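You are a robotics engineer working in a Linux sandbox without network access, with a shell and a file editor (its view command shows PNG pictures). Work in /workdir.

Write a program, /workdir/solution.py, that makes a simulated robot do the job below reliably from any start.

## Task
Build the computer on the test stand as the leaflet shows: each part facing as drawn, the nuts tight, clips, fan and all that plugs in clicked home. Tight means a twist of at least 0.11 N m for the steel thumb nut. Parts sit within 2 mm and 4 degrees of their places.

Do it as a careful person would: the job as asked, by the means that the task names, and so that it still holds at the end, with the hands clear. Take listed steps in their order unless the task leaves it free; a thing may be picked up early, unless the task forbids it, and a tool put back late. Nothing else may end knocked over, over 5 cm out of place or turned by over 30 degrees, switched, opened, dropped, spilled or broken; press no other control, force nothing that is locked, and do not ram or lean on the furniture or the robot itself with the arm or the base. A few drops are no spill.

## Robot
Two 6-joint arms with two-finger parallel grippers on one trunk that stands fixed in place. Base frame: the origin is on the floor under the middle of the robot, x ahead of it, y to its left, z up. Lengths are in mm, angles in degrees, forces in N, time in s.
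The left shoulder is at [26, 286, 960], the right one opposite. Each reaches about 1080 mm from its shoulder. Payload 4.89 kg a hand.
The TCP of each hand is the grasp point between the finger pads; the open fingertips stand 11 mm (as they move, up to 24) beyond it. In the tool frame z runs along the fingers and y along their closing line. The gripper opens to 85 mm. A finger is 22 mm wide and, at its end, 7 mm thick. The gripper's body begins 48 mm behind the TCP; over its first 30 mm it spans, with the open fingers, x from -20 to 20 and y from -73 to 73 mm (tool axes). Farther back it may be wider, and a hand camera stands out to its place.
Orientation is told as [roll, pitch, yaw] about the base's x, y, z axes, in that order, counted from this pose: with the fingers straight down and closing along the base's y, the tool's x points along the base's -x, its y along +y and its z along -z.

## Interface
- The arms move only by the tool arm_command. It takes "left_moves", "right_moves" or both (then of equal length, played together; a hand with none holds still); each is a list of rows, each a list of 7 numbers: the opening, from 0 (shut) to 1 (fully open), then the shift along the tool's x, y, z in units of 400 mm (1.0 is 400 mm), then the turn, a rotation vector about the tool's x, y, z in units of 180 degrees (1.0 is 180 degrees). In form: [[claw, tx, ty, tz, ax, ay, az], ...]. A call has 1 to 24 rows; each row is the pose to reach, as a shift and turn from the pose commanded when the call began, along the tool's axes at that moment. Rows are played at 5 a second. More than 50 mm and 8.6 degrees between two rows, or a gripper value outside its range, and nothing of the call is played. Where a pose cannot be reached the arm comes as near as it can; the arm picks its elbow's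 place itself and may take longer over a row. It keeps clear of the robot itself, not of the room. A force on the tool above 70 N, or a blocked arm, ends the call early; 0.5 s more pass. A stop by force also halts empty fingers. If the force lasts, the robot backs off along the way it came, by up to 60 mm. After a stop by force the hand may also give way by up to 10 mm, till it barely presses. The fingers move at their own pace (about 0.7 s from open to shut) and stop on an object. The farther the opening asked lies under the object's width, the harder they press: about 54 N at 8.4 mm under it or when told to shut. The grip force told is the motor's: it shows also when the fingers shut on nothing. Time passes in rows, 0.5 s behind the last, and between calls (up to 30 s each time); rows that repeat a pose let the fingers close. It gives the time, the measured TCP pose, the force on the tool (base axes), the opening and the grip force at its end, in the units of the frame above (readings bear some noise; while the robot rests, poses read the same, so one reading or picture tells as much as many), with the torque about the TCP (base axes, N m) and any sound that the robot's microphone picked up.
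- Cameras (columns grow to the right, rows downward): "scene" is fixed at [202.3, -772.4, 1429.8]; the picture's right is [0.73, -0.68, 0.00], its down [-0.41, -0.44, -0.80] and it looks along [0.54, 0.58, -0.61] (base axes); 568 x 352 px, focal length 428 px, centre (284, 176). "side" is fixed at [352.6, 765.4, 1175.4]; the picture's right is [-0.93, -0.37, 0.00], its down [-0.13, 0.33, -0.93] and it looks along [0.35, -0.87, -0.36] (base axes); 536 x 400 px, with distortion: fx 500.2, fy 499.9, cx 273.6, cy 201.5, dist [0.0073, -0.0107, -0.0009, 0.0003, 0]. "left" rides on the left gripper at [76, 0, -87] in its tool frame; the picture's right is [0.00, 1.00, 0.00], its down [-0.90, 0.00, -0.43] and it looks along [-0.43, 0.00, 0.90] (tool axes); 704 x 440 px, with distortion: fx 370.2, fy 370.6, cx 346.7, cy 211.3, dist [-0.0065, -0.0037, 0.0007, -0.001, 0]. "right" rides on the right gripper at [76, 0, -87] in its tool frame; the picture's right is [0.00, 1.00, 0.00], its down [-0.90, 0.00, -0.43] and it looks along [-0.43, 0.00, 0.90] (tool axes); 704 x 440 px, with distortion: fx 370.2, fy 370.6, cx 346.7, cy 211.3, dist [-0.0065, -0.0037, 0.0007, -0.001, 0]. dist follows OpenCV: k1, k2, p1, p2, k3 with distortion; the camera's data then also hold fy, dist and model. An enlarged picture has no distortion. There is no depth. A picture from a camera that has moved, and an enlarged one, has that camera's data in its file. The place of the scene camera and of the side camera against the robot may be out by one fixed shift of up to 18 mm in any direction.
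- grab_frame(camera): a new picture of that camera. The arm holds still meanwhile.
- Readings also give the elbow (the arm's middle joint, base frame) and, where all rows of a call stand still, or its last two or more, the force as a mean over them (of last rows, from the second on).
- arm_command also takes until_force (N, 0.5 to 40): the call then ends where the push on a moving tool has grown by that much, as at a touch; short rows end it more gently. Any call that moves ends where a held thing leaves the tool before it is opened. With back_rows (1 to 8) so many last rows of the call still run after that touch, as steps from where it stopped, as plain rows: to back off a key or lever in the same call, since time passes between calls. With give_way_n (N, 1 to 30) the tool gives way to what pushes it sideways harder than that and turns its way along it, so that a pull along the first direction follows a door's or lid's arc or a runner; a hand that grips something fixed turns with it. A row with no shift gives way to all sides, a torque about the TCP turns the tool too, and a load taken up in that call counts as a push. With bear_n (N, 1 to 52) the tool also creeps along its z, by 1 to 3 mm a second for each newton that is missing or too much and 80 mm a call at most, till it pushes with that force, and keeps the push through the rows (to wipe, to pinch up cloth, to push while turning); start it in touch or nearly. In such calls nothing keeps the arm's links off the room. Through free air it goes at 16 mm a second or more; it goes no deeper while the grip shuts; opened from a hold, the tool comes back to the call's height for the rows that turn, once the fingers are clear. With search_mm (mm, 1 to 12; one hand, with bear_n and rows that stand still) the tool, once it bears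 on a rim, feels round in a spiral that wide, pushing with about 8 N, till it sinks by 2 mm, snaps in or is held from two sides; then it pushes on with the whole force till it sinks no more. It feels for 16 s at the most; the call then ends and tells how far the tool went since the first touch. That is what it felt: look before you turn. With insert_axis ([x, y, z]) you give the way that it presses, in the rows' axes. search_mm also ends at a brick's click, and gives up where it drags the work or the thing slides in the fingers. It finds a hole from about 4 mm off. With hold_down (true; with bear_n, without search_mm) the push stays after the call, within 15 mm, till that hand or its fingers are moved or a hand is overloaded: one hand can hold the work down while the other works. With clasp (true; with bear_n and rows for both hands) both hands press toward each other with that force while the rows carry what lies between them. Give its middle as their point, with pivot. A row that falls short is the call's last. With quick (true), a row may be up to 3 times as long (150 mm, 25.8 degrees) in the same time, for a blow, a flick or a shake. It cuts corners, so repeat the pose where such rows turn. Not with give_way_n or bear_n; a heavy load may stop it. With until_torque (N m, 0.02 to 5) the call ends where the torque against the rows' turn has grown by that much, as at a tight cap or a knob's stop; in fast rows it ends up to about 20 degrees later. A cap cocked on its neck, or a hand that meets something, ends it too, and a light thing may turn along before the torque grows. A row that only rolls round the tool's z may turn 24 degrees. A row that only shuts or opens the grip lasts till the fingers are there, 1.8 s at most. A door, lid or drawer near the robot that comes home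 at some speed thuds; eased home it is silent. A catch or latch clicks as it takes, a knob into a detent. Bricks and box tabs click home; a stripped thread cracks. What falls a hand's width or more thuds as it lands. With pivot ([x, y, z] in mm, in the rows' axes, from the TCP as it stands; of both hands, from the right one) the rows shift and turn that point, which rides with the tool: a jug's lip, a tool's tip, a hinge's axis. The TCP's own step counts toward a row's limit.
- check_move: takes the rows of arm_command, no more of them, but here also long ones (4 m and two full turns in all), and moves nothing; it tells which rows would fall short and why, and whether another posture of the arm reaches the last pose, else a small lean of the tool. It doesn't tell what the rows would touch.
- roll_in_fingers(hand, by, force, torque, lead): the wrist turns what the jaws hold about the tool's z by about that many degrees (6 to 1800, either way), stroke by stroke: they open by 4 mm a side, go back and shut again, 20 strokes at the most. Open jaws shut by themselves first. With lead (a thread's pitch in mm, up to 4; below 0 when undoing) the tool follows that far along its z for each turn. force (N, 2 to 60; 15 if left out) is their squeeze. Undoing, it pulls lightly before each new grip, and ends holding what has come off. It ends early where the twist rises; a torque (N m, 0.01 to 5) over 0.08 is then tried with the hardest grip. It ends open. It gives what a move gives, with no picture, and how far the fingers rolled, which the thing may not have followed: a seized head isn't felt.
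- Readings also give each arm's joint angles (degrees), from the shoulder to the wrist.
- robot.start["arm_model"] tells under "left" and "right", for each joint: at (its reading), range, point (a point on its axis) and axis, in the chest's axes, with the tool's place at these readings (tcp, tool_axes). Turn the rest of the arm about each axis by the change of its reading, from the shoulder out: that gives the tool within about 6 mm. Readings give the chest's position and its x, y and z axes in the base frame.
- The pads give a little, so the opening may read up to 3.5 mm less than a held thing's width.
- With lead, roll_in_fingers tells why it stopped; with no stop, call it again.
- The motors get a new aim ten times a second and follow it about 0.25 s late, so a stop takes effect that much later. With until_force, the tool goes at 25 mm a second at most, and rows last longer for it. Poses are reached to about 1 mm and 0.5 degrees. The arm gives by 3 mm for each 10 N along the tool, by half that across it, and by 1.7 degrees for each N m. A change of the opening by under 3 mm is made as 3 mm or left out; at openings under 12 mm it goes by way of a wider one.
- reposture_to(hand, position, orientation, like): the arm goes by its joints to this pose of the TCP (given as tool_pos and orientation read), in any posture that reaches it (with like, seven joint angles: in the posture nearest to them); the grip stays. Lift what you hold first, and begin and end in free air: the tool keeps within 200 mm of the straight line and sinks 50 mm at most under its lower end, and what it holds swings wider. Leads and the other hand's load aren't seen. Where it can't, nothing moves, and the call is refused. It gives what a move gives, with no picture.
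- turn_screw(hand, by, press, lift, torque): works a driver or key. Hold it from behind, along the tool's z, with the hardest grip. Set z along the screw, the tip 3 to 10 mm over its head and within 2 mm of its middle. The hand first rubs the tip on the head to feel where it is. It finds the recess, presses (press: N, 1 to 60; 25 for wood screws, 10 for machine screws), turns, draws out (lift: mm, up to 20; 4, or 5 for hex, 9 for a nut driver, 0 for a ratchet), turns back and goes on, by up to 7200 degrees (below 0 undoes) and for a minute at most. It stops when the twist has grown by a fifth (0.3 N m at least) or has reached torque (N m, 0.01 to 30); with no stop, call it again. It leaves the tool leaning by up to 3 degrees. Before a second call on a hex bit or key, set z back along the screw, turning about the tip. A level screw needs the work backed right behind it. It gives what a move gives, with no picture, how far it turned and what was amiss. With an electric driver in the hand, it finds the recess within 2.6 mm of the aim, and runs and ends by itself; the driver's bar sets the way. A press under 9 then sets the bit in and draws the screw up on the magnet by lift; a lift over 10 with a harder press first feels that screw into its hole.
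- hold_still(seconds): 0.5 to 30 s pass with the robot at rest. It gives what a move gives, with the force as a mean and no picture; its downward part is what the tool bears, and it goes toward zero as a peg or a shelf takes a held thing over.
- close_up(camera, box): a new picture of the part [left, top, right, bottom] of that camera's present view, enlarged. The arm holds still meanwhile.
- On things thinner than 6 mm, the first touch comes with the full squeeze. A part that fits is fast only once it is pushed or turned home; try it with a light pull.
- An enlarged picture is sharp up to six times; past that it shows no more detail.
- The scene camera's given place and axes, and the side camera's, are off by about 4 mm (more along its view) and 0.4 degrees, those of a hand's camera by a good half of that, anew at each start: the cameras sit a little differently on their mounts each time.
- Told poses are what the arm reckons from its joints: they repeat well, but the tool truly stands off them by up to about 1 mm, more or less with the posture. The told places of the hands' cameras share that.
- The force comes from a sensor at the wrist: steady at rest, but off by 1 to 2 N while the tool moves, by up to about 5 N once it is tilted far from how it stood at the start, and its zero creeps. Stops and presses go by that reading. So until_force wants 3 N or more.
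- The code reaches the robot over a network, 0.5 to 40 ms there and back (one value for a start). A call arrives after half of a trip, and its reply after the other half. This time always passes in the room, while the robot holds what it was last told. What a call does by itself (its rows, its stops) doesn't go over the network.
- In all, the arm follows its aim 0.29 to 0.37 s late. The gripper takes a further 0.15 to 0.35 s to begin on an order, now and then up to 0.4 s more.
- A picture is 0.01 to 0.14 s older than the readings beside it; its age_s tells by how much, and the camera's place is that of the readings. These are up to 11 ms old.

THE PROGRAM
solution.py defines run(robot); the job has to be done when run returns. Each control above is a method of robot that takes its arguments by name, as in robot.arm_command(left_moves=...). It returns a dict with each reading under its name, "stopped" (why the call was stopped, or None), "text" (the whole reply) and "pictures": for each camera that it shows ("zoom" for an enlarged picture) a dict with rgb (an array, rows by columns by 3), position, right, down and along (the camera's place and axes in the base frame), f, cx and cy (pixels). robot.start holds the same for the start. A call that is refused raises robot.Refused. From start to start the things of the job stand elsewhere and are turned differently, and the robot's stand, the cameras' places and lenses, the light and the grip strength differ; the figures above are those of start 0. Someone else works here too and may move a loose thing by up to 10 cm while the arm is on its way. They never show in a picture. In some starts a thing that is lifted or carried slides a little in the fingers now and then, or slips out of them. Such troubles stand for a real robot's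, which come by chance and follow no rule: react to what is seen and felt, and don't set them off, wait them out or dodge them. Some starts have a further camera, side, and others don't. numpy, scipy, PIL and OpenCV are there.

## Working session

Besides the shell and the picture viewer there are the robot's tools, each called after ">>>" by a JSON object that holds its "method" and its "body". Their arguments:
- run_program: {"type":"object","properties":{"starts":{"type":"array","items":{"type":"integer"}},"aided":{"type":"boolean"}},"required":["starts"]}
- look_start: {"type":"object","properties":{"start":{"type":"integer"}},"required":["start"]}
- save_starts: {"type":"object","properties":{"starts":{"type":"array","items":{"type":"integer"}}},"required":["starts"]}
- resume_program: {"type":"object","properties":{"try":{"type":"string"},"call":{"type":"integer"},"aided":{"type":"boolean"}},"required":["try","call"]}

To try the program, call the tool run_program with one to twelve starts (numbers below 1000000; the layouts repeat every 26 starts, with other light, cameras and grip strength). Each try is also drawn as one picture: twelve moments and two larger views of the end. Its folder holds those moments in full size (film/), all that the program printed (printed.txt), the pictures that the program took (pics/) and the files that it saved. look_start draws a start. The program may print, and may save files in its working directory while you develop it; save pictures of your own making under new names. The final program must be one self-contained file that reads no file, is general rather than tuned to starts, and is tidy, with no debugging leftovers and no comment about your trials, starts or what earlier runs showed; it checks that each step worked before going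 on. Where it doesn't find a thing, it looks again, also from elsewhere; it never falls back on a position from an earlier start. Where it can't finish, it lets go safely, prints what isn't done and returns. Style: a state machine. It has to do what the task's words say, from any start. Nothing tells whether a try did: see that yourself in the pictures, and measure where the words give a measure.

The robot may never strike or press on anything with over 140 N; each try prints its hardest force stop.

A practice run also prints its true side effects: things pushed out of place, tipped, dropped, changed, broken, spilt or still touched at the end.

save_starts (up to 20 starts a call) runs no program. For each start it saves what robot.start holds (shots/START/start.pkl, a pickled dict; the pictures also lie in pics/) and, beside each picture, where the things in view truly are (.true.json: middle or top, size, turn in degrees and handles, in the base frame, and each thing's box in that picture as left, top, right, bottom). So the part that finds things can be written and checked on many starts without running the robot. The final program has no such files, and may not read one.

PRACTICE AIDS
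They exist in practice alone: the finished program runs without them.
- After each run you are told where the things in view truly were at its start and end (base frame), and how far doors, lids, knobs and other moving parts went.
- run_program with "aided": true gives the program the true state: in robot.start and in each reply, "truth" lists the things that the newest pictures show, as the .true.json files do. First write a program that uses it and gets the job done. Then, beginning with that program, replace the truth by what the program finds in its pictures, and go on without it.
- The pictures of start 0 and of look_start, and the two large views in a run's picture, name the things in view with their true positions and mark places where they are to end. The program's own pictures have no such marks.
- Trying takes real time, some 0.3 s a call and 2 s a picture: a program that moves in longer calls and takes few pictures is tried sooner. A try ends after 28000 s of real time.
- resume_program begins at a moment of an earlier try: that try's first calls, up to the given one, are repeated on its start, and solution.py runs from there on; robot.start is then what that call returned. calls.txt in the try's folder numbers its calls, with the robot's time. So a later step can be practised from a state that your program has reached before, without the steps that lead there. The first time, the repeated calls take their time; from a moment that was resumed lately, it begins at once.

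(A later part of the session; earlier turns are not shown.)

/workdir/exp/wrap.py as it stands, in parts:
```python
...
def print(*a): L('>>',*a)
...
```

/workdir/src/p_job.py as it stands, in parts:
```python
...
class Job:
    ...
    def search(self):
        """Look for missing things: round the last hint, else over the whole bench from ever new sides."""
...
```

```bash
cd /workdir; cat exp/wrap.py; cat cfg.py; grep -n "def cell_shape" -A16 src/d_models.py; grep -n "def beeper_shape" -A12 src/d_models.py;  grep -n "def clip_shape" -A12 src/d_models.py; sed -n 60,140p src/c_solid.py
```

```text
import pickle,time,re,sys,os,traceback,io,resource,builtins
import warnings; warnings.simplefilter('ignore')
np.set_printoptions(suppress=True,linewidth=200,precision=1)
class D: log=None; n=0; t=0; shots=0; job=None; truth=[]; out='.'; stop_step=99; stop_call=10**9; draw=True
KINDS={k.name:k for k in PARTS+FIXTURES+[STAND,PEDESTAL,LEAFLET]}
def L(*a): builtins.print(f'[{D.n}]',*a,file=D.log or sys.stdout,flush=True)
def print(*a): L('>>',*a)
def eul(T): return np.round(Rotation.from_matrix(T[:3,:3]).as_euler('xyz',degrees=True),1)
def show(T): return f'{np.round(T[:3,3],1)}{eul(T)}'
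def loc(T): return show(inverse(D.job.scene.stand.pose)@T)
class Halt(BaseException): pass
class Rec:
    def __init__(s,robot): s.r=robot; s.start=robot.start; s.Refused=robot.Refused; s.f=open('replies.pkl','wb'); s.k=0
    def __getattr__(s,name):
        f=getattr(s.r,name)
        def call(**k):
            try: rep=f(**k)
            except s.Refused as e: L('REFUSED',name,e); pickle.dump((-1,name,str(e)),s.f); raise
            D.n+=1; D.t=rep.get('t',D.t); D.truth=rep.get('truth',D.truth)
            r=dict(rep,pictures={c:dict(p,rgb=cv2.imencode('.png',p['rgb'],[16,1])[1]) for c,p in rep['pictures'].items()} if name=='close_up' else {})
            pickle.dump((D.n,name,r),s.f); s.f.flush()
            if s.f.tell()>3e7: s.k+=1; s.f.close(); s.f=open(f'replies_{s.k:03d}.pkl','wb')
            if rep.get('stopped') and not ('until_force' in k or 'until_torque' in k) or rep.get('stopped') and 'asked' not in rep['stopped']: L('STOP',rep['stopped'][:200])
            for l in rep['text'].splitlines():
                if not re.match(r't:|left_|right_|chest|stopped|truth|picture|zoom|(left|right) joints|[\d.]+ times',l): L('TXT',l[:160])
            if 'pictures' in rep and name!='close_up' and rep['pictures']: L('extra pictures',list(rep['pictures']))
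            return rep
        return call
def overlay(view,bodies,gamma=0.75):
    im=(255*np.clip((view.rgb*view.gain)[:,:,::-1]/255.,0,1)**gamma).astype(np.uint8)
    for k,(sh,T) in enumerate(bodies):
        s=EdgeSamples(sh,T,view,0.3,[b for j,b in enumerate(bodies) if j!=k],budget=1000)
        if not s.count: continue
        for p,g in zip(s.pixels,s.agreement(1.5)):
            x,y=int(round(p[0])),int(round(p[1]))
            if 0<=y<im.shape[0] and 0<=x<im.shape[1]: im[y,x]=(0,255,0) if g>0.25 else (0,0,255)
    return im
def shot(tag,views,bodies=()):
    if not D.draw: return
    os.makedirs(D.out+'/o',exist_ok=True); D.shots+=1
    cv2.imwrite(f'{D.out}/o/{D.n:04d}_{D.shots%100:02d}_{tag.replace(" ","_")}.jpg',np.hstack([cv2.resize(overlay(v,list(bodies)),(704,440)) for v in views]),[1,88])
def hook(cls,name,after=None,before=None):
    raw=cls.__dict__[name] if isinstance(cls,type) else cls[name]; static=isinstance(raw,staticmethod); f=raw.__func__ if static else raw
    def g(*a,**k):
        x=before(*a,**k) if before else None
        r=f(*a,**k)
        if after: after(r,x,*a,**k)
        return r
    if isinstance(cls,type): setattr(cls,name,staticmethod(g) if static else g)
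    else: cls[name]=g
def wtxt(w): return 'NONE' if w is None else f"{w.arm.name[0]}{w.cost:.0f}/t{angle_between(w.tool[:3,2],-EZ):.0f}"+(f"/w{w.grasp.width:.0f}{'R'*(not w.grasp.exact)} in part {show(inverse(w.grasp.hold))}" if w.grasp else f' shift {w.shift}')
def true_err(thing):
    c=[t for t in D.truth if thing.kind.name.split()[-1] in t['name'] and 'centre' in t]
    t=min(c,key=lambda t:length(thing.centre-t['centre']),default=None)
    return f"{np.round(thing.centre-t['centre'],1)} tilt {t.get('tilt')}" if c else ''
def a_reloc(r,x,sc,thing,views,*a):
    L('  relocate',thing.kind.name,r,f'{thing.score:.2f}',loc(thing.pose),'moved',np.round(thing.centre-x,1),'err',true_err(thing)); shot('loc_'+thing.kind.name,views,[thing.body])
hook(Scene,"relocate",a_reloc,lambda sc,t,v,*a:t.centre)
def a_disc(r,x,sc,sights,kinds,*a):
    L('  discovered',[(t.kind.name,round(float(t.score),2),np.round(sc.local(t.centre)).astype(int).tolist()) for t in sc.things if t not in x],'missing',[k.name for k in PARTS if sc.missing(k)])
    if len(sights)<4 and sights: shot('search',[s[0] for s in sights],[t.body for t in sc.things if t not in x])
hook(Scene,'discover',a_disc,lambda sc,*a:list(sc.things))
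hook(Scene,'fit_leaflet',lambda r,x,sc,v:L('  stand',show(sc.stand.pose),'leaflet',loc(sc.leaflet.pose)))
hook(globals(),'calibrate',lambda r,x,arm,p,s,*a:L('  calib',arm.name,len(s),show(inverse(arm.told_mount)@arm.mount),'stand',show(r),'gain',np.round(arm.gain*100)))
def a_held(r,x,tool,grasp,views,others):
    L('  held',len(views),f'{r[0]:.2f}','change in tool',np.r_[(inverse(tool)@r[1])[:3,3]-grasp.hold[:3,3]],rot_vector(inverse(tool)@r[1]@inverse(grasp.hold))); shot('held_'+grasp.thing.kind.name,views,[(grasp.thing.kind.shape,r[1])]+list(others))
hook(Crew,'_fit_held',a_held)
hook(Lookout,'register',lambda r,x,c,view,base,point,held=():L('  register',np.round(apply(r,point)-point,1),rot_vector(r)))
hook(Lookout,'observe',lambda r,x,c,arm,*a,**k:r or L('  NO VIEW',arm.name))
def b_bear(p,*a): D.bear=p.goal
def a_bear(r,x,p,*a): D.bear=None; r is None or L('  seek',r)
hook(Push,'bear',a_bear,b_bear); hook(Push,'seek',a_bear,b_bear); D.bear=None
def a_play(r,x,arm,poses,openings=None,**k):
    if D.bear is not None:
        if len(poses)>2: L('    ','seek' if k else 'at',arm.pose[:3,3]-D.bear[:3,3],rot_vector(arm.pose@inverse(D.bear)),'F',arm.force,'STOPPED'*bool(r))
    elif 'until_force' in k: L('  feel',k,bool(r),arm.pose[:3,3]-poses[-1][:3,3],'F',arm.force)
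    if 'until_torque' in k: D.strokes=getattr(D,'strokes',0)+1
    if 'until_torque' in k and (r or k['until_torque']>.2): L('  stroke',D.strokes,k,bool(r),'short',round(float(distance(arm.pose,poses[-1])[1])),'op',arm.opening); D.strokes=0
hook(Arm,'play',a_play)
hook(Arm,'grips',lambda r,x,arm,w,*a:r and w==15 or L('  grips',r,arm.opening,round(w,1)))
hook(Arm,'settle',lambda r,x,arm,g:L('  settle',arm.pose[:3,3]-g[:3,3],rot_vector(arm.pose@inverse(g))))
hook(Arm,'look',lambda r,x,arm,*a:setattr(D,'view',r))
def a_seat(r,x,c,thing,base,arm=None): L('  seat error',np.round(r,1)); shot('seat_'+thing.kind.name,[D.view],[thing.body,base.body])
hook(Crew,'seat_error',a_seat)
def b_close(c,arm,tool,width):
    w=D.job.way; L('  pregrasp',np.round(tool[:3,3]-w.tool[:3,3],1),'open',round(arm.asked,1)); shot('pre_'+w.grasp.thing.kind.name,[D.view],[(w.grasp.thing.kind.shape,tool@w.grasp.hold)])
hook(Crew,'_close_in',None,b_close)
for _n in('way_to_seat','way_aside','way_to_nudge','way_to_turn','way_over','way_to_press'): hook(Planner,_n,lambda r,x,*a,_n=_n,**k:(r or _n!='way_to_turn') and L('  '+_n,wtxt(r),f'{time.process_time()-x:.1f}s'),lambda *a,**k:time.process_time())
hook(Planner,'strokes',lambda r,x,p,arm,nut:L('  strokes',arm.name,round(r[0],1),r[2],'tilt',round(float(angle_between(r[1][:3,2],-EZ)))))
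class Pk(pickle.Pickler):
    def persistent_id(s,o):
        if isinstance(o,Kind): return 'K'+o.name
        if o is D.job.robot: return 'R'
        if isinstance(o,type) and o.__module__==Job.__module__: return 'C'+o.__name__
    def reducer_override(s,o):
        if type(o).__module__==Job.__module__ and not isinstance(o,type) and hasattr(o,'__dict__') and type(o).__name__!='function': return object.__new__,(type(o),),o.__dict__
        return NotImplemented
def loader(f,robot):
    class U(pickle.Unpickler):
        def persistent_load(s,p): return robot if p=='R' else KINDS[p[1:]] if p[0]=='K' else globals()[p[1:]]
    return U(open(f,'rb')).load()
def b_state(name):
    def b(job):
        D.job=job; L(name.upper(),job.thing.kind.name if job.thing else '',f'step {job.step} t={D.t:.0f} cpu={time.process_time():.0f}',wtxt(job.way) if name in('insert','put_down') else '')
        if name in('choose','carry','tighten','locate') and D.out=='.':
            os.makedirs('ck',exist_ok=True); Pk(open(f'ck/{D.n:04d}_{name}.pkl','wb')).dump((job,name,D.n))
        if job.step>=D.stop_step or D.n>=D.stop_call: raise Halt()
    return b
for _s in State:
    if _s is not State.DONE: hook(Job,_s.name.lower(),None,b_state(_s.name.lower()))
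def run(robot):
    D.log=open('log.txt','w'); t0=time.time(); cfg={}
    if os.path.exists('/workdir/cfg.py'): exec(open('/workdir/cfg.py').read(),cfg)
    D.stop_step=cfg.get('stop_step',99); robot=Rec(robot)
    if cfg.get('steps'):
        sig=lambda st:np.r_[st['left_tool_pos'],st['pictures']['scene']['position']]
        lay=cfg.get('layout') if robot.start['t']>0 else min(cfg['steps'],key=lambda k:np.abs(sig(pickle.load(open(f'/workdir/shots/{k}/start.pkl','rb')))-sig(robot.start)).sum())
        if cfg['steps'][lay]: STEPS[:]=[STEPS[k] for k in cfg['steps'][lay]]
        L('layout',lay,[k.name for k,_ in STEPS]); D.lay=lay
    if cfg.get('pre'): exec(open('/workdir/exp/'+cfg['pre']).read(),globals())
    try:
        if cfg.get('resume') and robot.start['t']>0:
            job,name,D.n=loader('/workdir/runs/'+cfg['resume'],robot); D.job=job
            if cfg.get('exp'): exec(open('/workdir/exp/'+cfg['exp']).read(),globals())
            job.run(State[name.upper()])
        else:
            pickle.dump(robot.start,open('start.pkl','wb')); D.job=Job(robot); D.job.run()
    except Halt: pass
    except Exception: L(traceback.format_exc()); builtins.print(traceback.format_exc()[-500:])
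    builtins.print(f'step {D.job.step} calls {D.n} t {D.t:.0f} real {time.time()-t0:.0f} cpu {time.process_time():.0f} mem {resource.getrusage(0).ru_maxrss//1024}')
stop_step=99
175:def cell_shape():
176-    return Shape([box(square(10), square(2), (0, 5.7), GOLD), box(square(14.1), square(6.1), (5.7, 10.3), WHITE),
177-                  cylinder("y", square(4.4), (0, 19.7), 20.8, YELLOW, sides=32)])
178-
179-
180-def beeper_shape():
181-    return Shape([cylinder("z", (0, 1), (0, 0), 2.7, GOLD, 5, sides=16), cylinder("z", (1, 6.1), (0, 0), 5, GOLD, sides=16),
182-                  cylinder("z", (6.1, 17.4), (0, 0), 12.5, BLACK)])
183-
184-
185-def rack_shape():
186-    slots = (((-43, 89), (81, 3)), ((-43, 39), (27, 3)), ((-43, -9), (41, 3)), ((76, -84), (8, 51)))
187-    return Shape([box(square(230), square(240), (0, 13.5), WOOD)]
188-                 + [slab(centre, size, decal(13.5), WOOD_SHADE) for centre, size in slots])
189-
190-
191-def block_shape():
180:def beeper_shape():
181-    return Shape([cylinder("z", (0, 1), (0, 0), 2.7, GOLD, 5, sides=16), cylinder("z", (1, 6.1), (0, 0), 5, GOLD, sides=16),
182-                  cylinder("z", (6.1, 17.4), (0, 0), 12.5, BLACK)])
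183-
184-
185-def rack_shape():
186-    slots = (((-43, 89), (81, 3)), ((-43, 39), (27, 3)), ((-43, -9), (41, 3)), ((76, -84), (8, 51)))
187-    return Shape([box(square(230), square(240), (0, 13.5), WOOD)]
188-                 + [slab(centre, size, decal(13.5), WOOD_SHADE) for centre, size in slots])
189-
190-
191-def block_shape():
192-    return Shape([box(square(185), square(92), (0, 12), WOOD)]
128:def clip_shape():
129-    return Shape([cylinder("z", (0, 33), (0, 0), 13, CLIP_BLUE), cylinder("z", (33, 34), (0, 0), 13, CLIP_BLUE, 11),
130-                  cylinder("z", decal(0), (0, 0), 5.8, (14, 38, 76), sides=16)])
131-
132-
133-def fan_shape():
134-    return Shape([box(square(50.1), square(50.1), (0, 15), BLACK),
135-                  cylinder("z", (-0.03, 15.03), (0, 0), 46, (85, 85, 82)),
136-                  cylinder("z", decal(15.03), (0, 0), 19, WHITE)])
137-
138-
139-def memory_shape():
140-    return Shape([box(square(1.9), square(133.4), (0, 5.9), GOLD),
    solids = []
    for along, axis in enumerate("xy"):
        across = 1 - along
        low, high = about(centre[along], outer[along])
        spans = [(low, high)] if corners is None else [(low, low + corners[along]), (high - corners[along], high)]
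        for span, sign in itertools.product(spans, (-0.5, 0.5)):
            solids.append(wall(axis, span, centre[across] + sign * inner[across],
                               centre[across] + sign * outer[across], zs, lead, colour))
    return solids


class Shape:
    """Solids for the eye, and boxes (x, y and z spans) for keeping clear."""

    def __init__(self, solids):
        self.solids = solids
        self.edge_ends = np.concatenate([s.edge_ends for s in solids])
        self.edge_normals = np.concatenate([s.edge_normals for s in solids])
        self.edge_smooth = np.concatenate([s.edge_smooth for s in solids])
        self.vertices = np.concatenate([s.vertices for s in solids])
        self.first_vertex = np.cumsum([0] + [len(s.vertices) for s in solids[:-1]])
        self.low, self.high = self.vertices.min(0), self.vertices.max(0)
        self.centre = (self.low + self.high) / 2
        self.radius = float(np.linalg.norm(self.vertices - self.centre, axis=1).max())
        self.spans = np.array([np.column_stack([s.vertices.min(0), s.vertices.max(0)]) for s in solids])
        self.hull = self.spans[np.ptp(self.spans, axis=2).min(1) > 0.1]
        self.corners = np.array(list(itertools.product(*zip(self.low, self.high))))

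    def wire(self):
        """Points along all edges, about a millimetre apart."""
        return np.concatenate([np.linspace(a, b, int(length(b - a)) + 2) for a, b in self.edge_ends])

    def inside(self):
        """Points spread through its boxes."""
        random, volumes = np.random.default_rng(0), np.ptp(self.hull, axis=2).prod(1)
        spans = self.hull[random.choice(len(volumes), 150, p=volumes / volumes.sum())]
        return spans[..., 0] + np.ptp(spans, axis=2) * random.uniform(0.12, 0.88, (150, 3))

    def holds(self, points, rim=0.0):
        """Which of the points, given in its own frame, lie in its boxes or within a rim of them."""
        return np.all((points[:, None] > self.hull[:, :, 0] - rim) & (points[:, None] < self.hull[:, :, 1] + rim), axis=2).any(1)

    def resting(self, up):
        """The pose in which it stands over the origin with a direction of its own up."""
        rotation = rot_between(up, EZ)
        return pose(-(rotation @ self.centre) * (1, 1, 0) - EZ * (self.vertices @ rotation[2]).min(), rotation)


def trace(bodies, view, pixels):
    """Cast the rays of pixels into bodies, a list of (shape, pose).

    Gives for each ray the depth, the body's index (-1 for none), the colour and the normal of what it meets.
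    """
    count = len(pixels)
    depth, owner = np.full(count, np.inf), np.full(count, -1)
    colour, normal = np.zeros((count, 3)), np.zeros((count, 3))
    rays = view.rays(pixels)
    for index, (shape, placed) in enumerate(bodies):
        corners, corner_depth = view.project(apply(placed, shape.vertices))
        behind = np.minimum.reduceat(corner_depth, shape.first_vertex) < 5
        low = np.minimum.reduceat(corners, shape.first_vertex)
        high = np.maximum.reduceat(corners, shape.first_vertex)
        near = ((pixels[:, 0] >= low[:, :1]) & (pixels[:, 0] <= high[:, :1])
                & (pixels[:, 1] >= low[:, 1:]) & (pixels[:, 1] <= high[:, 1:]) & ~behind[:, None])
        origin = apply(inverse(placed), view.position)
        local = rays @ placed[:3, :3]
        for number in np.flatnonzero(near.any(1)):
            solid, which = shape.solids[number], np.flatnonzero(near[number])
            slope = local[which] @ solid.normals.T
            slope[np.abs(slope) < 1e-9] = 1e-9
            crossing = (solid.offsets - solid.normals @ origin) / slope
            entering = np.where(slope < 0, crossing, -np.inf)
            face = entering.argmax(1)
            enter = entering[np.arange(len(which)), face]
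            hit = (enter < np.where(slope > 0, crossing, np.inf).min(1)) & (enter < depth[which]) & (enter > 0)
            which = which[hit]
            depth[which], owner[which], colour[which] = enter[hit], index, solid.colour
            normal[which] = solid.normals[face[hit]] @ placed[:3, :3].T
    return depth, owner, colour, normal
```

```bash
cd /workdir; cat src/h_detect.py | sed -n 95,219p; cat src/k_travel.py
```

```text
        """For some of the probes, each yaw (or every second) and each seed, the value of the probe's map."""
        eye, angles = self.view.position, template.yaws[::every]
        points = template.probes[probes]
        grow = ((eye[2] - self.level) / (eye[2] - self.level - points[:, 2]))[:, None, None]
        starts = np.rint((eye[:2] + (seeds - eye[:2]) * grow - self.corner) / self.cell)
        offsets = points[:, None, :1] * direction(angles) + points[:, None, 1:2] * direction(angles + 90)
        patch_layers = np.repeat(EDGE_BINS + np.arange(len(template.patches)), template.sizes[:-1])
        bins = np.rint((template.edge_headings[:, None] + angles) * EDGE_BINS / 180) % EDGE_BINS
        layers = np.vstack([np.tile(patch_layers[:, None], len(angles)), bins])[probes]
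        steps = np.rint(offsets * grow / self.cell) @ (1, self.size, 0) + layers * self.size ** 2
        maps = np.array(self.edges + [self.colour(colour) for colour, _, _ in template.patches])
        return maps.take(steps.astype(np.intp)[:, :, None] + (starts @ (1, self.size)).astype(np.intp)[:, None], mode="clip")

    def matches(self, template, count):
        """The best places of a template, as (score, pose)."""
        seeds, probes = self._seeds(template), np.arange(len(template.probes))
        most = max(80, 6000 // len(template.yaws))
        if len(seeds) > most:
            pieces = np.array_split(seeds, math.ceil(len(seeds) / (4 * most)))
            rough = np.concatenate([self._values(template, piece, probes[::3], 2).sum(0).max(0) for piece in pieces])
            seeds = seeds[np.argsort(-rough)[:most]]
        if not len(seeds):
            return []
        means = np.array([part.mean(0) for part in np.split(self._values(template, seeds, probes), np.cumsum(template.sizes)[:-1])])
        scores = (means[-1] * np.exp(np.average(np.log(0.05 + 0.95 * means[:-1]), 0, template.sizes[:-1]))).T
        best, found = scores.max(1), []
        while len(found) < count and best.max() > 0.15:
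            k = best.argmax()
            found.append((best[k], pose((*seeds[k], self.level), rot(EZ, template.yaws[scores[k].argmax()])) @ template.rest))
            best[length(seeds - seeds[k]) < max(0.35 * template.radius, 10)] = 0
        return found


def candidates(kinds, sights, all_ups=False, shows=lambda view, points: True):
    """Template matches for each kind, the best first, as (score, pose, view).

    Sights are (view, middle, radius); shows tells which points are worth searching in a view.
    """
    found = {kind: [] for kind in kinds}
    for view, middle, radius in sights:
        for cell in {kind.cell for kind in kinds}:
            alike = [kind for kind in kinds if kind.cell == cell]
            top = TopView(view, middle, radius, max(kind.shape.radius for kind in alike), cell, shows)
            for kind in alike:
                for up in kind.ups + kind.other_ups * all_ups:
                    found[kind] += [(*match, view) for match in top.matches(template_of(kind, tuple(up)), 3 * kind.count)]
    return {kind: sorted(matches, key=lambda match: -match[0]) for kind, matches in found.items()}


def best_views(views, point, count=3):
    """The views that show a point largest, and well inside the picture."""
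    rated = []
    for view in views:
        pixel, depth = view.project(point)
        if depth > 20 and view.holds(pixel, 12) and not view.behind_fingers(pixel):
            rated.append((view.scale_at(point) * unit(view.position - point)[2] ** 2, view))
    return [view for _, view in sorted(rated, key=lambda item: -item[0])[:count]]


def judge(kind, placed, views, others):
    """How well a placed thing explains the views, from 0 to about 1."""
    edges = edge_quality(kind.shape, placed, views, others, budget=200, tolerance=0.5)[0]
    return kind.faint * edges * colour_quality(kind.shape, placed, views, others)


def spun(kind, placed, spin):
    """A pose turned about the thing's middle by a rotation given in its own frame."""
    return placed @ pose(kind.shape.centre - spin @ kind.shape.centre, spin)


def look_alikes(kind, placed):
    """The other ways round that have nearly the outline of a pose."""
    spins = [rot(axis, 180) for axis in (EX, EY, EZ)[:0 if kind is NUT else 1 if kind.turns > 1 else 3]]
    return [spun(kind, placed, spin) for spin in spins + [rot(EZ, 90), rot(EZ, -90)] * (kind is PROCESSOR)]


def near_misses(kind, placed):
    """The poses that a fit may have just missed: levelled, and shifted by one fin."""
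    level = spun(kind, placed, rot_between(kind.side_up(placed), placed[2, :3]))
    pitch = EX * 3.55 if kind is COOLER else EY * 4 if kind is STICK else None
    return [level] + ([] if pitch is None else [level @ pose(pitch), level @ pose(-pitch)])


def refine(kind, start, views, others, reach, thorough=False):
    """Fit a kind to views from a rough pose, trying the other ways round, too.  Gives (score, pose)."""
    lean, budget, finest = 12 if kind.grips else 0.3, 250 if thorough else 120, 0.6 if thorough else 1.0

    def rated(placed):
        return judge(kind, placed, views, others) * kind.likelihood(placed), placed

    def fitted(placed, within):
        prior = placed, stiffness((3 * within, 3 * within, 12 if kind.grips else 1), (lean, lean, 10))
        return rated(fit_shape(kind.shape, placed, views, within, prior, others, budget=budget, finest=finest).pose)

    def best_of(results):
        return max(results, key=lambda result: result[0])

    best = fitted(start, reach)
    if best[0] > 0.08:
        rivals = sorted(map(rated, look_alikes(kind, best[1])), key=lambda result: -result[0])[:1 + thorough]
        best = best_of([best] + [fitted(placed, 2) for score, placed in rivals if score > 0.6 * best[0]])
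        best = best_of([best] + [fitted(placed, 2.5) for placed in near_misses(kind, best[1]) * thorough])
    return best


def nut_way_round(placed, axis):
    """A nut's pose with its top toward an axis: its two faces look alike."""
    return placed if placed[:3, 2] @ axis >= 0 else spun(NUT, placed, rot(EY, 180))


def hole_contrasts(placed, views):
    """For a clip's two ends, how much darker the middle is than the rim; not a number for an end that does not show."""
    ring, contrasts = direction(np.arange(0, 360, 30)), []
    for height, outward in ((0, -EZ), (34, EZ)):
        view = min(views, key=lambda v: angle_between(placed[:3, :3] @ outward, v.position - placed[:3, 3]))
        middle, rim = (np.median(view.sample(view.project(apply(placed, ring * radius + EZ * height))[0])[:, 0]) for radius in (1.3, 4.3))
        shows = angle_between(placed[:3, :3] @ outward, view.position - placed[:3, 3]) < 72
        contrasts.append(rim - middle if shows else np.nan)
    return vec(*contrasts)


def clip_way_round(placed, views):
    """A clip's pose with its hole at the end that shows one."""
    lower, upper = np.nan_to_num(hole_contrasts(placed, views), nan=0.15)
    return placed if lower >= upper else spun(CLIP, placed, rot(EX, 180))


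# ----------------------------------------------------------------------------
# Travel through free air.
# ----------------------------------------------------------------------------

TRAVEL_GAP = 12.0
CRUISE_HEIGHT = 62.0
HOME_SWING = -20.0

# Routes to try: the height over the cruise's, how far the hand backs off at either end, and whether it goes by its home.
ROUTES = ([(height, (0, 0), False) for height in (0, 18, 36, 60, 100)]
          + [(height, retreats, False) for height in (18, 100) for retreats in ((0, 70), (70, 0), (70, 70), (150, 0), (0, 150))]
          + [(height, retreats, by_home) for by_home in (False, True) for height in (160, 250, 60) for retreats in ((0, 0), (70, 70))])


def home_posture(swing=HOME_SWING):
    """Drawn back and high, with the camera on the bench; swing turns the arm inward."""
    return vec(swing, -20, 100, 92, 90, 0)


def postures_between(kinematics, start, goal, step=40.0):
    """Postures from start (left out) to goal, so close together that each is one row."""
    count = max(1, math.ceil(np.abs(goal - start).max() / 12))
    while True:
        postures = np.linspace(start, goal, count + 1)
        tools = kinematics.forward(postures)
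        shifts, turns = distance(tools[:-1], tools[1:])
        excess = max(shifts.max() / step, turns.max() / 8)
        if excess <= 1:
            return postures[1:]
        count = math.ceil(count * excess)


def climb(arm, tool, retreat, height):
    """Postures from a tool pose back along the fingers, then upward and as near the shoulder as reach demands; or None."""
    back = unit((arm.kinematics.base - tool[:3, 3]) * (1, 1, 0))
    first = backed(tool, np.linspace(0, retreat, math.ceil(retreat / 25) + 1)[:, None])
    height = max(height - (first[-1, 2, 3] - tool[2, 3]), 0)
    shares = np.linspace(0, 1, math.ceil(height / 25) + 1)[1:, None]
    for pull in (0, 0.2, 0.5, 1.0):
        postures = arm.kinematics.solve(np.concatenate([first, shifted(first[-1], height * (shares * EZ + shares ** 2 * pull * back))]))
        if np.all(arm.kinematics.margin(postures[1:]) > 1):
            return postures
    return None


def find_route(arm, goal, opening, obstacles, level):
    """The lowest clear route to a tool pose, as rows of tool poses, or None.

    But for short hops the hand first rises over all that may lie unseen on the bench.
    """
    kinematics, tools = arm.kinematics, np.array([arm.aim, goal])
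    ends = kinematics.solve(tools)
    if np.isnan(ends).any() or kinematics.margin(ends[1]) < 1:
        return None
    boxes = arm.boxes(ends, opening, arm.grasp)
    end_gaps = boxes.gaps(obstacles, TRAVEL_GAP)
    if end_gaps[1] < 0.3:
        return None
    lowest = np.array([(boxes.centres - boxes.extents)[boxes.tags == k, 2].min() for k in (0, 1)]) - level
    shift, turn = distance(*tools)
    home = home_posture(ends[:, 0].mean()) + vec(0, 12, 0, 0, 0, ends[:, 5].mean())
    tried = set()
    for cruise, retreats, by_home in [(-np.inf, (0, 0), False)] * int(shift < 70 and turn < 20) + ROUTES:
        heights = np.maximum(CRUISE_HEIGHT + cruise - lowest, 0)
        if (*heights, retreats, by_home) in tried:
            continue
        tried.add((*heights, retreats, by_home))
        up, down = (climb(arm, *end) for end in zip(tools, retreats, heights))
        if up is None or down is None:
            continue
        stops = [up[-1]] + [home] * by_home + [down[-1]]
        across = [postures_between(kinematics, a, b) for a, b in zip(stops, stops[1:])]
        path = np.vstack([up, up[-1:], *across, down[::-1]])
        fine = np.vstack([path, (path[1:] + path[:-1]) / 2])
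        rows = kinematics.forward(fine)
        needed = np.min([gap - 1 + 0.2 * np.maximum(distance(rows, tool)[0] - 50, 0) for gap, tool in zip(end_gaps, tools)], axis=0)
        shifts, turns = distance(rows[:len(path) - 1], rows[1:len(path)])
        if shifts.max() < 49 and turns.max() < 8.5 and np.all(
                arm.boxes(fine, opening, arm.grasp).gaps(obstacles, TRAVEL_GAP) >= np.minimum(needed, TRAVEL_GAP)):
            return list(rows[1:len(path)])
    return None


def sight_lines(eye, points):
    """Thin boxes from an eye to just short of each point, tagged by point."""
    spans = np.asarray(points) - eye
    halves = np.column_stack([np.full((len(spans), 2), 0.5), length(spans) / 2 - 3])
    return Boxes(eye + unit(spans) * halves[:, 2:], frame_zy(spans, vec(0.6, 0.8, 0)), halves, np.arange(len(spans)))


def eye_at(point, tilt, azimuth, range_mm):
    return point + range_mm * (EZ * math.cos(math.radians(tilt)) + direction(azimuth) * math.sin(math.radians(tilt)))


def viewpoints(arm, eye, point):
    """Tool poses with the camera at an eye and a point just above its fingers in the picture, the handiest first."""
    cameras = pose(eye, frame_zy(point - eye, direction(np.arange(0, 360, 15)) + 1e-3 * EZ) @ rot(EX, -7))
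    tools = cameras @ inverse(arm.mount)
    postures = arm.kinematics.solve(tools)
    costs = (0.3 * np.abs(postures - arm.posture).max(1) + np.abs(postures[:, 4] - 90) + 0.2 * np.abs(postures[:, 5])
             + angle_between(tools[:, :3, 2], -EZ))
    usable = np.flatnonzero(arm.kinematics.margin(postures) >= JOINT_MARGIN)
    return tools[usable[np.argsort(costs[usable])]]
```

```bash
cd /workdir; ls runs | tail -12; grep -n "INSERT memory" runs/041_start42/log.txt | head; awk '/INSERT memory/{c++} c==2{print; n++} n>60{exit}' runs/041_start42/log.txt | cut -c1-170
```

```text
040_start45
040_start46
041_start42
041_start47
041_start48
041_start49
041_start50
041_start51
041_start52
041_start53
041_start55
041_start57
415:[760] INSERT memory module step 11 t=1955 cpu=73 r3/t0/w6 in part [  0.  -19.   42.2][180.  -0. -90.]
452:[801] INSERT memory module step 12 t=2032 cpu=75 r4/t0/w6 in part [-0.   0.  50.7][180.  -0. -90.]
554:[899] INSERT memory module step 12 t=2204 cpu=79 r4/t0/w6 in part [-0.   0.  50.7][180.  -0. -90.]
689:[977] INSERT memory module step 12 t=2343 cpu=82 r4/t0/w6 in part [-0.   0.  50.7][180.  -0. -90.]
[801] INSERT memory module step 12 t=2032 cpu=75 r4/t0/w6 in part [-0.   0.  50.7][180.  -0. -90.]
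[808]   register [-0.6 -0.6  0.5] [-0.   0.1 -0.3]
[808]   register [0.1 0.9 1.1] [ 0.  -0.1 -0.2]
[808]   held 2 1.06 change in tool [ 0.2  0.3 -0.3] [-0.4 -0.4 -0.4]
[809]   settle [ 0.  -0.   0.2] [0.2 0.2 0. ]
[810]   feel {'until_force': 4.0} True [ 0.1  0.1 16.1] F [ 0.6 -0.4  2.1]
[811]      at [ 0.2  0.2 11.6] [0.  0.2 0. ] F [0.7 1.1 9.2] 
[812]      at [0.2 0.2 6.4] [-0.1 -0.1  0. ] F [0.6 0.5 5.8] 
[813]      at [0.4 0.2 5.8] [-0.1  0.2  0. ] F [ 1.8  0.  13.8] 
[815]      seek [ 0.4 -0.5  5.7] [0.4 0.2 0.1] F [0.4 5.6 6.8] 
[817]      seek [0.3 0.9 5.5] [-0.8  0.2  0. ] F [ 2.3 -7.   6.8] 
[819]      seek [0.3 0.6 5.5] [-0.2  0.2  0. ] F [-1.8 -0.7  3.4] STOPPED
[821]      seek [0.3 0.3 5.6] [-0.1 -0.   0. ] F [ 1.2 -0.3  3.3] STOPPED
[821]   seek True
[822]      at [0.3 0.2 5.5] [ 0.1 -0.   0. ] F [ 0.4  1.  11.1] 
[823]      at [ 0.3 -0.   5.4] [ 0.3 -0.   0. ] F [ 1.  -0.4 15.8] 
[824]      at [ 0.3 -0.   5.3] [ 0.3 -0.   0. ] F [-0.5 -0.5 21.6] 
[825]      at [ 0.3 -0.1  4.4] [ 0.3 -0.   0. ] F [ 0.5  0.2 27.2] 
[826]      at [ 0.4 -0.   4.3] [0.1 0.1 0. ] F [-0.9 -1.4 23.4] 
[827]      at [ 0.4 -0.   4.2] [0.3 0.1 0. ] F [-3.  -0.5 32.5] 
[828]      at [ 0.3 -0.   4.1] [ 0.2 -0.1  0. ] F [-1.2 -1.3 37.9] 
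[829]      at [ 0.2 -0.1  4. ] [ 0.3 -0.3  0. ] F [-1.1 -0.4 45.5] 
[830]      at [ 0.3 -0.1  3.9] [ 0.3 -0.2  0. ] F [-3.3 -0.6 50.5] 
[831]      at [ 0.3 -0.1  3.9] [ 0.3 -0.2  0. ] F [-4.9 -1.1 55.6] 
[832]      at [ 0.2 -0.   2.3] [ 0.2 -0.4  0. ] F [-2.8 -1.4 57.7] 
[833]      at [ 0.5 -0.   1. ] [ 0.4 -0.3  0. ] F [-3.5  0.2 57.8] 
[834]      at [ 0.3  0.1 -0.1] [ 0.1 -0.3  0. ] F [-1.5  0.6 56.9] 
[837] CHECK memory module step 12 t=2103 cpu=76 
[838]   register [-0.8 -0.8  0.6] [-0.1  0.1 -0.3]
[838]   seat error [0.2 8.3 0.5]
[842]   register [-0.6 -0.6  0.3] [-0.1  0.  -0.1]
[842]   register [-0.7 -0.5 -1.1] [-0.1  0.2 -0.2]
[842]   seat error [0.5 3.7 0.6]
[842] PRESS memory module step 12 t=2109 cpu=76 
[842]   way_to_press r3/t0 shift None 0.0s
[844]   register [-0.8 -0.4  0.4] [-0.1  0.1 -0.2]
[846]   settle [-0.1  0.   0. ] [0.2 0.3 0.3]
[847]   feel {'until_force': 4.0} True [-0.1  0.1  9.9] F [ 0.3 -1.2  2.8]
[848]      at [-0.2  0.3  4.6] [0.1 0.1 0.3] F [-1.4 -2.6 17.4] 
[849]      at [-0.2  0.5  4.5] [0.  0.2 0.3] F [-3.7 -1.6 30.4] 
[850]      at [-0.2  0.4  4.5] [0.1 0.2 0.3] F [-3.9 -0.5 40.3] 
[851]      at [-0.2  0.4  4.4] [0.  0.1 0.3] F [-3.4 -1.6 48.9] 
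[852]      at [ 0.1 -0.2  4.3] [-0.2  0.2  0.3] F [-4.  -0.9 57.5] 
[854] CHECK memory module step 12 t=2128 cpu=77 
[858]   register [-0.6 -0.5  0.3] [-0.1  0.1 -0.2]
[858]   register [-0.5 -0.5 -1.1] [-0.1  0.1 -0.2]
[858]   seat error [0.5 3.6 0.8]
[858] PRESS memory module step 12 t=2134 cpu=77 
[858]   way_to_press r3/t0 shift None 0.0s
[860]   register [-0.7 -0.5  0.4] [-0.   0.1 -0.3]
[863]   settle [-0.3  0.6 -0.2] [-0.1 -0.3  0.1]
[864]   feel {'until_force': 4.0} True [-0.5  0.3  9.7] F [ 0.2 -0.7  2.4]
[865]      at [-0.3  0.3  4.4] [-0.2  0.2  0.1] F [ 0.6 -0.7 15.8] 
[866]      at [-0.3  0.2  4.3] [-0.2  0.1  0.1] F [-2.  -1.3 28.2] 
[867]      at [-0.1 -0.8  4.1] [-0.4  0.2  0.1] F [-3.8 -2.  40.5] 
[868]      at [-0.3 -1.5  4. ] [-0.6  0.1  0.1] F [-3.3 -4.6 48.8] 
[869]      at [-0.3 -1.6  3.9] [-0.6  0.1  0.1] F [-5.1 -4.9 56.1] 
[871] CHECK memory module step 12 t=2154 cpu=77 
[875]   register [-0.6 -0.5  0.1] [-0.1  0.1 -0.1]
[875]   register [-0.7 -0.4 -0.9] [-0.1  0.1 -0.2]
[875]   seat error [0.5 3.4 4. ]
```

```bash
cd /workdir; sed -n 415,450p runs/041_start42/log.txt | cut -c1-140; echo ...; sed -n 554,600p runs/041_start42/log.txt | cut -c1-140; echo ...; sed -n 689,725p runs/041_start42/log.txt | cut -c1-140
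```

```text
[760] INSERT memory module step 11 t=1955 cpu=73 r3/t0/w6 in part [  0.  -19.   42.2][180.  -0. -90.]
[767]   register [-0.7 -0.5  0.2] [-0.1  0.1 -0.3]
[767]   register [-0.5  0.4  0.5] [ 0.3 -0.2 -0.1]
[767]   held 2 1.15 change in tool [-0.  -0.6 -0.6] [ 1.2 -0.1 -0. ]
[768]   settle [-0.1 -0.1 -0.3] [-0.2 -0.3  0. ]
[769]   feel {'until_force': 4.0} True [-0.3 -0.1 15.3] F [ 0.5 -0.6  0.7]
[770]      at [ 0.2 -0.  10.5] [-0.1  0.2  0.1] F [-1.3 -1.   9.8] 
[771]      at [0.3 0.3 6.2] [-0.1  0.5  0. ] F [ 3.6 -0.1  7. ] 
[772]      at [0.1 0.2 4.8] [0.  0.3 0.1] F [-2.3 -0.1 11.3] 
[773]      at [0.1 0.2 4.5] [-0.1  0.5  0.1] F [ 1.6 -0.8 11.8] 
[775]      seek [ 0.1 -0.3  4.3] [0.6 0.5 0.1] F [0.8 5.8 7.7] 
[777]      seek [0.1 0.6 4.3] [-0.7  0.4  0.1] F [ 0.9 -1.4  2.7] STOPPED
[779]      seek [0.2 0.2 4.3] [0.  0.6 0.1] F [ 1.5 -1.3  3.1] STOPPED
[781]      seek [0.2 0.1 3.9] [0.  0.3 0.1] F [ 1.1 -1.1  2.5] STOPPED
[781]   seek True
[782]      at [0.3 0.2 3.8] [-0.1  0.4  0.1] F [-1.3 -1.3 25.1] 
[783]      at [ 0.3 -0.2  3.5] [0.2 0.6 0.2] F [-3.5 -1.2 30.7] 
[784]      at [ 0.4 -0.2  3.4] [0.1 0.7 0.3] F [-3.3 -2.  37.6] 
[785]      at [ 0.2 -0.   3.3] [-0.1  0.8  0.2] F [-3.7 -2.5 44.3] 
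[786]      at [ 0.3 -0.   3.2] [0.  1.  0.3] F [-4.9 -4.  48.5] 
[787] TXT heard: snap
[787]      at [ 0.7 -0.5 -1.8] [-0.4  1.7  0.1] F [-1.6 -3.1 46.4] 
[790] CHECK memory module step 11 t=2013 cpu=74 
[791]   register [-0.7 -0.6  0.5] [-0.1  0.1 -0.2]
[791]   seat error [0.5 0.8 1.2]
[791] >> memory module fitted
[791] CHOOSE  step 12 t=2013 cpu=74 
[791] LOCATE memory module step 12 t=2013 cpu=74 
[795]   relocate memory module True 0.90 [371.3  25.8   6.9][-0.1 -1.1 -0.1] moved [ 0.3 -0.2  0. ] err 
[795]   way_to_seat r11/t1/w6 in part [-0.   0.  50.7][180.  -0. -90.] 0.1s
[795] PICK memory module step 12 t=2020 cpu=75 
[797]   pregrasp [-0.2  0.1  0.2] open 20.4
[798]   settle [ 0.4 -0.2 -0.1] [ 0.  -0.2 -0. ]
[799]   feel {'until_force': 6} False [ 0.1 -0.5 -0.4] F [ 0.5 -0.9  2.4]
[800]   grips True 6.5 6.4
[801]   grips True 6.5 6.4
...
[899] INSERT memory module step 12 t=2204 cpu=79 r4/t0/w6 in part [-0.   0.  50.7][180.  -0. -90.]
[900] TXT stops so far: 1, the hardest at 70 N
[902] TXT stops so far: 1, the hardest at 70 N
[903] TXT stops so far: 1, the hardest at 70 N
[905] TXT stops so far: 1, the hardest at 70 N
[906] TXT stops so far: 1, the hardest at 70 N
[906]   register [-0.5 -0.5  0.5] [-0.1  0.1 -0.2]
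[906]   register [0.1 1.  1. ] [ 0.  -0.1 -0.2]
[906]   held 2 1.10 change in tool [-1.7 -0.7  0.1] [ 1.7 -1.3 -0.4]
[907] TXT stops so far: 1, the hardest at 70 N
[908] TXT stops so far: 1, the hardest at 70 N
[908]   settle [-0.  -0.2 -0.1] [ 0.1  0.2 -0.2]
[909] TXT stops so far: 1, the hardest at 70 N
[909]   feel {'until_force': 4.0} True [ 0.5 -0.3 15.4] F [ 0.2 -0.8  1.4]
[910] TXT stops so far: 1, the hardest at 70 N
[910]      at [ 0.5 -0.3 11.4] [ 0.1  0.1 -0.2] F [-0.2  0.9  8.4] 
[911] TXT stops so far: 1, the hardest at 70 N
[911]      at [ 0.4 -0.4  9.9] [-0.   0.3 -0.2] F [ 2.2  0.  11.7] 
[912] TXT stops so far: 1, the hardest at 70 N
[912]      at [ 0.5 -0.4  6. ] [-0.  -0.1 -0.2] F [ 3.1 -0.6  8.4] 
[913] TXT stops so far: 1, the hardest at 70 N
[913]      at [ 0.4 -0.8  5.1] [-0.   0.1 -0.2] F [ 2.6 -0.4 12.4] 
[914] TXT stops so far: 1, the hardest at 70 N
[915] TXT stops so far: 1, the hardest at 70 N
[915]      seek [ 0.5 -1.4  5.4] [ 0.5  0.2 -0.2] F [3.  5.6 7. ] 
[916] TXT stops so far: 1, the hardest at 70 N
[917] TXT stops so far: 1, the hardest at 70 N
[917]      seek [ 0.4 -0.1  5. ] [-0.9  0.3 -0.3] F [-0.3 -8.1  6.7] 
[918] TXT stops so far: 1, the hardest at 70 N
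[919] TXT stops so far: 1, the hardest at 70 N
[919]      seek [ 0.5 -0.6  5. ] [-0.2  0.3 -0.2] F [-1.3 -0.9  2.3] STOPPED
[920] TXT stops so far: 1, the hardest at 70 N
[921] TXT stops so far: 1, the hardest at 70 N
[921]      seek [ 0.4 -0.5  5. ] [-0.2  0.2 -0.2] F [ 1.6 -1.   2.3] STOPPED
[921]   seek True
[922] TXT stops so far: 1, the hardest at 70 N
[922]      at [ 0.4 -0.4  4.9] [-0.2  0.2 -0.2] F [ 0.6 -2.  10. ] 
[923] TXT stops so far: 1, the hardest at 70 N
[923]      at [ 0.4 -0.5  4.8] [-0.1  0.1 -0.2] F [ 0.1 -1.3 22. ] 
[924] TXT stops so far: 1, the hardest at 70 N
[924]      at [ 0.4 -0.4  4.2] [-0.2 -0.  -0.2] F [-1.4 -2.4 29.9] 
[925] TXT stops so far: 1, the hardest at 70 N
[925]      at [ 0.4 -0.5  4.1] [-0.1  0.1 -0.2] F [-0.1 -1.7 37.5] 
[926] TXT stops so far: 1, the hardest at 70 N
[926]      at [ 0.5 -0.2  3.5] [-0.1  0.2 -0.2] F [-2. -2. 43.] 
[927] TXT stops so far: 1, the hardest at 70 N
[927]      at [ 0.5 -0.1  3.4] [-0.3  0.2 -0.2] F [-3.8 -3.4 49.2] 
...
[977] INSERT memory module step 12 t=2343 cpu=82 r4/t0/w6 in part [-0.   0.  50.7][180.  -0. -90.]
[978] TXT stops so far: 1, the hardest at 70 N
[980] TXT stops so far: 1, the hardest at 70 N
[981] TXT stops so far: 1, the hardest at 70 N
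[983] TXT stops so far: 1, the hardest at 70 N
[984] TXT stops so far: 1, the hardest at 70 N
[984]   register [-0.6 -0.5  0.3] [-0.1  0.1 -0.2]
[984]   register [0.1 0.9 0.8] [ 0.1 -0.1 -0.2]
[984]   held 2 1.04 change in tool [-0.6 -0.4 -0.3] [ 1.1 -1.1 -0.4]
[985] TXT stops so far: 1, the hardest at 70 N
[985]   settle [ 0.1 -0.4 -0.2] [-0.3  0.3 -0.1]
[986] TXT stops so far: 1, the hardest at 70 N
[986]   feel {'until_force': 4.0} True [ 0.6 -0.3 15.6] F [ 0.2 -1.4  1.1]
[987] TXT stops so far: 1, the hardest at 70 N
[987]      at [ 0.4 -0.1 11. ] [-0.2  0.2 -0.1] F [ 3.5 -0.6  8.1] 
[988] TXT stops so far: 1, the hardest at 70 N
[988]      at [ 0.3 -0.2 10.8] [ 0.   0.  -0.1] F [ 0.9 -1.2 13.4] 
[989] TXT stops so far: 1, the hardest at 70 N
[990] TXT stops so far: 1, the hardest at 70 N
[990]      seek [ 0.3 -1.3 10.6] [ 0.5  0.2 -0.1] F [2.4 3.7 6. ] 
[991] TXT stops so far: 1, the hardest at 70 N
[992] TXT stops so far: 1, the hardest at 70 N
[992]      seek [ 0.5  1.1 10.7] [-0.8  0.3 -0.2] F [ 1.1 -7.6  6.2] 
[993] TXT stops so far: 1, the hardest at 70 N
[994] TXT stops so far: 1, the hardest at 70 N
[994]      seek [ 0.6  0.6 10.7] [-0.1  0.5 -0.1] F [-0.1 -1.5  2.2] STOPPED
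[995] TXT stops so far: 1, the hardest at 70 N
[996] TXT stops so far: 1, the hardest at 70 N
[996]      seek [-0.1  0.2 10.7] [ 0.1 -0.4 -0.2] F [ 0.4 -1.2  2.7] STOPPED
[996]   seek True
[997] TXT stops so far: 1, the hardest at 70 N
[997]      at [0.6 0.2 9.1] [0.4 0.5 0.2] F [ 3.7 -0.8  8.3] 
[998] TXT stops so far: 1, the hardest at 70 N
[998]      at [ 0.4 -0.2  6. ] [0.3 0.2 0.2] F [ 2.7 -1.1  5.2] 
[999] TXT stops so far: 1, the hardest at 70 N
[999]      at [ 0.6 -0.2  5.4] [0.3 0.5 0.2] F [ 3.  -1.3  9.7] 
[1000] TXT stops so far: 1, the hardest at 70 N
```

```bash
cd /workdir; cat > /tmp/clickf.py <<'E'
import glob,re,collections
res=collections.defaultdict(list)
for f in sorted(glob.glob('runs/03[6-9]_*/log.txt')+glob.glob('runs/04*/log.txt')):
    kind=None; fs=[]; 
    for l in open(f):
        m=re.match(r'\[\d+\] (INSERT|PRESS) (.*?) step',l)
        if m: kind=m[1][0]+' '+m[2]; fs=[]; clicked=False; continue
        if kind:
            m=re.search(r' at \[(.*?)\] \[.*?\] F \[(.*?)\]',l)
            if m and not clicked: fs.append((float(m[1].split()[2]),float(m[2].split()[2])))
            if 'TXT' in l and ('click' in l or 'snap' in l): clicked=True
            if re.match(r'\[\d+\] (CHECK|RECOVER|TIGHTEN)',l):
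                if fs: res[kind].append((f.split('/')[1][2:].replace('_start',':'),round(max(x[1] for x in fs)),clicked,fs[-1][0]))
                kind=None
for k,v in res.items():
    if any(x[2] for x in v): print(k,len(v),'clicked F before',sorted(x[1] for x in v if x[2]),'\n    NOT',[(x[0],x[1],x[3]) for x in v if not x[2]])
E
python /tmp/clickf.py
```

```text
I beeper 16 clicked F before [2, 4, 4, 7, 7, 8, 8, 8, 8, 8, 9, 10, 10, 10, 12, 18] 
    NOT []
I coin cell 16 clicked F before [8, 9, 10, 11, 11, 11, 13, 13, 14, 14, 14, 15, 15, 15, 15, 16] 
    NOT []
I cooler clip 51 clicked F before [6, 7, 9, 9, 10, 11, 11, 11, 11, 11, 12, 12, 12, 13, 13, 13, 13, 13, 13, 14, 14, 14, 14, 14, 15, 15, 16, 16, 16, 16, 18, 18, 19, 19, 19, 19, 20, 20, 20, 20, 20, 21, 21, 21, 21, 21, 22, 22, 22, 22, 24] 
    NOT []
I graphics card 24 clicked F before [26, 26, 27, 27, 28, 28, 28, 28, 29, 30, 31, 32, 32, 33, 34, 35, 35, 36, 38, 39, 40, 42, 43] 
    NOT [('7:28', 48, -0.3)]
I power module 25 clicked F before [10, 10, 10, 11, 11, 11, 12, 13, 14, 14, 15, 15, 16, 16, 16, 18, 18, 19, 21, 21, 22, 22, 22, 22, 24] 
    NOT []
I storage stick 27 clicked F before [8, 9, 9, 10, 12, 13, 13, 14, 14, 14, 14, 14, 14, 14, 14, 14, 15, 17, 20, 20, 21, 21, 21, 21, 22, 24, 25] 
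    NOT []
I fan 25 clicked F before [14, 14, 14, 14, 15, 15, 15, 15, 16, 20, 20, 20, 21, 21, 22, 22, 22, 22, 24, 28, 28, 28, 30, 30, 32] 
    NOT []
I memory module 58 clicked F before [19, 20, 20, 21, 22, 23, 23, 24, 24, 27, 28, 29, 29, 30, 30, 30, 31, 31, 31, 31, 32, 35, 36, 36, 37, 37, 38, 38, 41, 41, 41, 41, 42, 43, 43, 44, 44, 44, 45, 45, 48, 49, 50, 53] 
    NOT [('7:26', 49, 3.6), ('0:36', 47, 4.7), ('0:37', 47, 4.0), ('0:37', 49, 0.4), ('0:39', 14, 6.3), ('0:39', 15, 9.8), ('0:39', 50, 4.0), ('0:39', 14, 6.0), ('0:39', 15, 11.0), ('0:39', 15, 10.3), ('0:40', 50, 3.9), ('0:40', 50, 3.8), ('1:42', 58, -0.1), ('1:42', 57, 3.0)]
P memory module 20 clicked F before [27, 39, 41, 41, 47, 47, 47, 49] 
    NOT [('0:37', 55, 0.3), ('0:37', 55, 0.3), ('0:37', 54, -0.2), ('0:37', 54, -0.3), ('0:37', 55, -0.0), ('0:39', 57, -0.1), ('0:39', 57, -0.2), ('0:40', 56, -0.5), ('0:40', 56, -0.7), ('1:42', 58, 4.3), ('1:42', 56, 3.9), ('1:42', 58, 4.1)]
I network card 22 clicked F before [28, 29, 30, 30, 35, 35, 35, 36, 37, 37, 37, 37, 38, 38, 39, 41, 41, 42, 42, 44] 
    NOT [('7:35', 44, 1.1), ('0:46', 46, -0.1)]
I diagnostic card 22 clicked F before [8, 8, 8, 9, 9, 12, 13, 13, 13, 14, 14, 14, 14, 14, 15, 16, 22, 22, 22, 23, 23, 24] 
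    NOT []
P graphics card 1 clicked F before [37] 
    NOT []
P network card 2 clicked F before [38, 39] 
    NOT []
```

```bash
cd /workdir; ls runs/041_start4[789]/o/*coin* runs/041_start5[123]/o/*coin* | head -40; ls runs/041_start47; ls shots | head -40; ls shots/0 shots/0/pics
```

```text
runs/041_start47/o/1116_10_loc_coin_cell.jpg
runs/041_start47/o/1118_11_pre_coin_cell.jpg
runs/041_start47/o/1129_12_held_coin_cell.jpg
runs/041_start47/o/1138_13_seat_coin_cell.jpg
runs/041_start47/o/1142_14_seat_coin_cell.jpg
runs/041_start48/o/1185_10_loc_coin_cell.jpg
runs/041_start48/o/1187_11_pre_coin_cell.jpg
runs/041_start48/o/1197_12_held_coin_cell.jpg
runs/041_start48/o/1207_13_seat_coin_cell.jpg
runs/041_start49/o/1002_99_loc_coin_cell.jpg
runs/041_start49/o/1010_00_loc_coin_cell.jpg
runs/041_start49/o/1012_01_pre_coin_cell.jpg
runs/041_start49/o/1022_02_held_coin_cell.jpg
runs/041_start49/o/1031_03_seat_coin_cell.jpg
runs/041_start51/o/1075_09_loc_coin_cell.jpg
runs/041_start51/o/1077_10_pre_coin_cell.jpg
runs/041_start51/o/1089_11_held_coin_cell.jpg
runs/041_start51/o/1099_12_seat_coin_cell.jpg
runs/041_start52/o/1140_04_loc_coin_cell.jpg
runs/041_start52/o/1148_05_loc_coin_cell.jpg
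runs/041_start52/o/1150_06_pre_coin_cell.jpg
runs/041_start52/o/1159_07_held_coin_cell.jpg
runs/041_start52/o/1166_08_seat_coin_cell.jpg
runs/041_start53/o/0981_96_loc_coin_cell.jpg
runs/041_start53/o/0989_97_loc_coin_cell.jpg
runs/041_start53/o/0991_98_pre_coin_cell.jpg
runs/041_start53/o/1001_99_held_coin_cell.jpg
runs/041_start53/o/1013_00_seat_coin_cell.jpg
calls.txt
ck
film.png
log.txt
o
printed.txt
solution.py
start.pkl
0
1
10
11
12
13
14
15
16
17
18
19
2
20
21
22
23
24
25
26
27
29
3
31
32
33
4
5
52
6
7
8
9
shots/0:
pics
start.pkl

shots/0/pics:
000_left.json
000_left.png
000_left.true.json
000_right.json
000_right.png
000_right.true.json
000_scene.json
000_scene.png
000_scene.true.json
000_side.json
000_side.png
000_side.true.json
```

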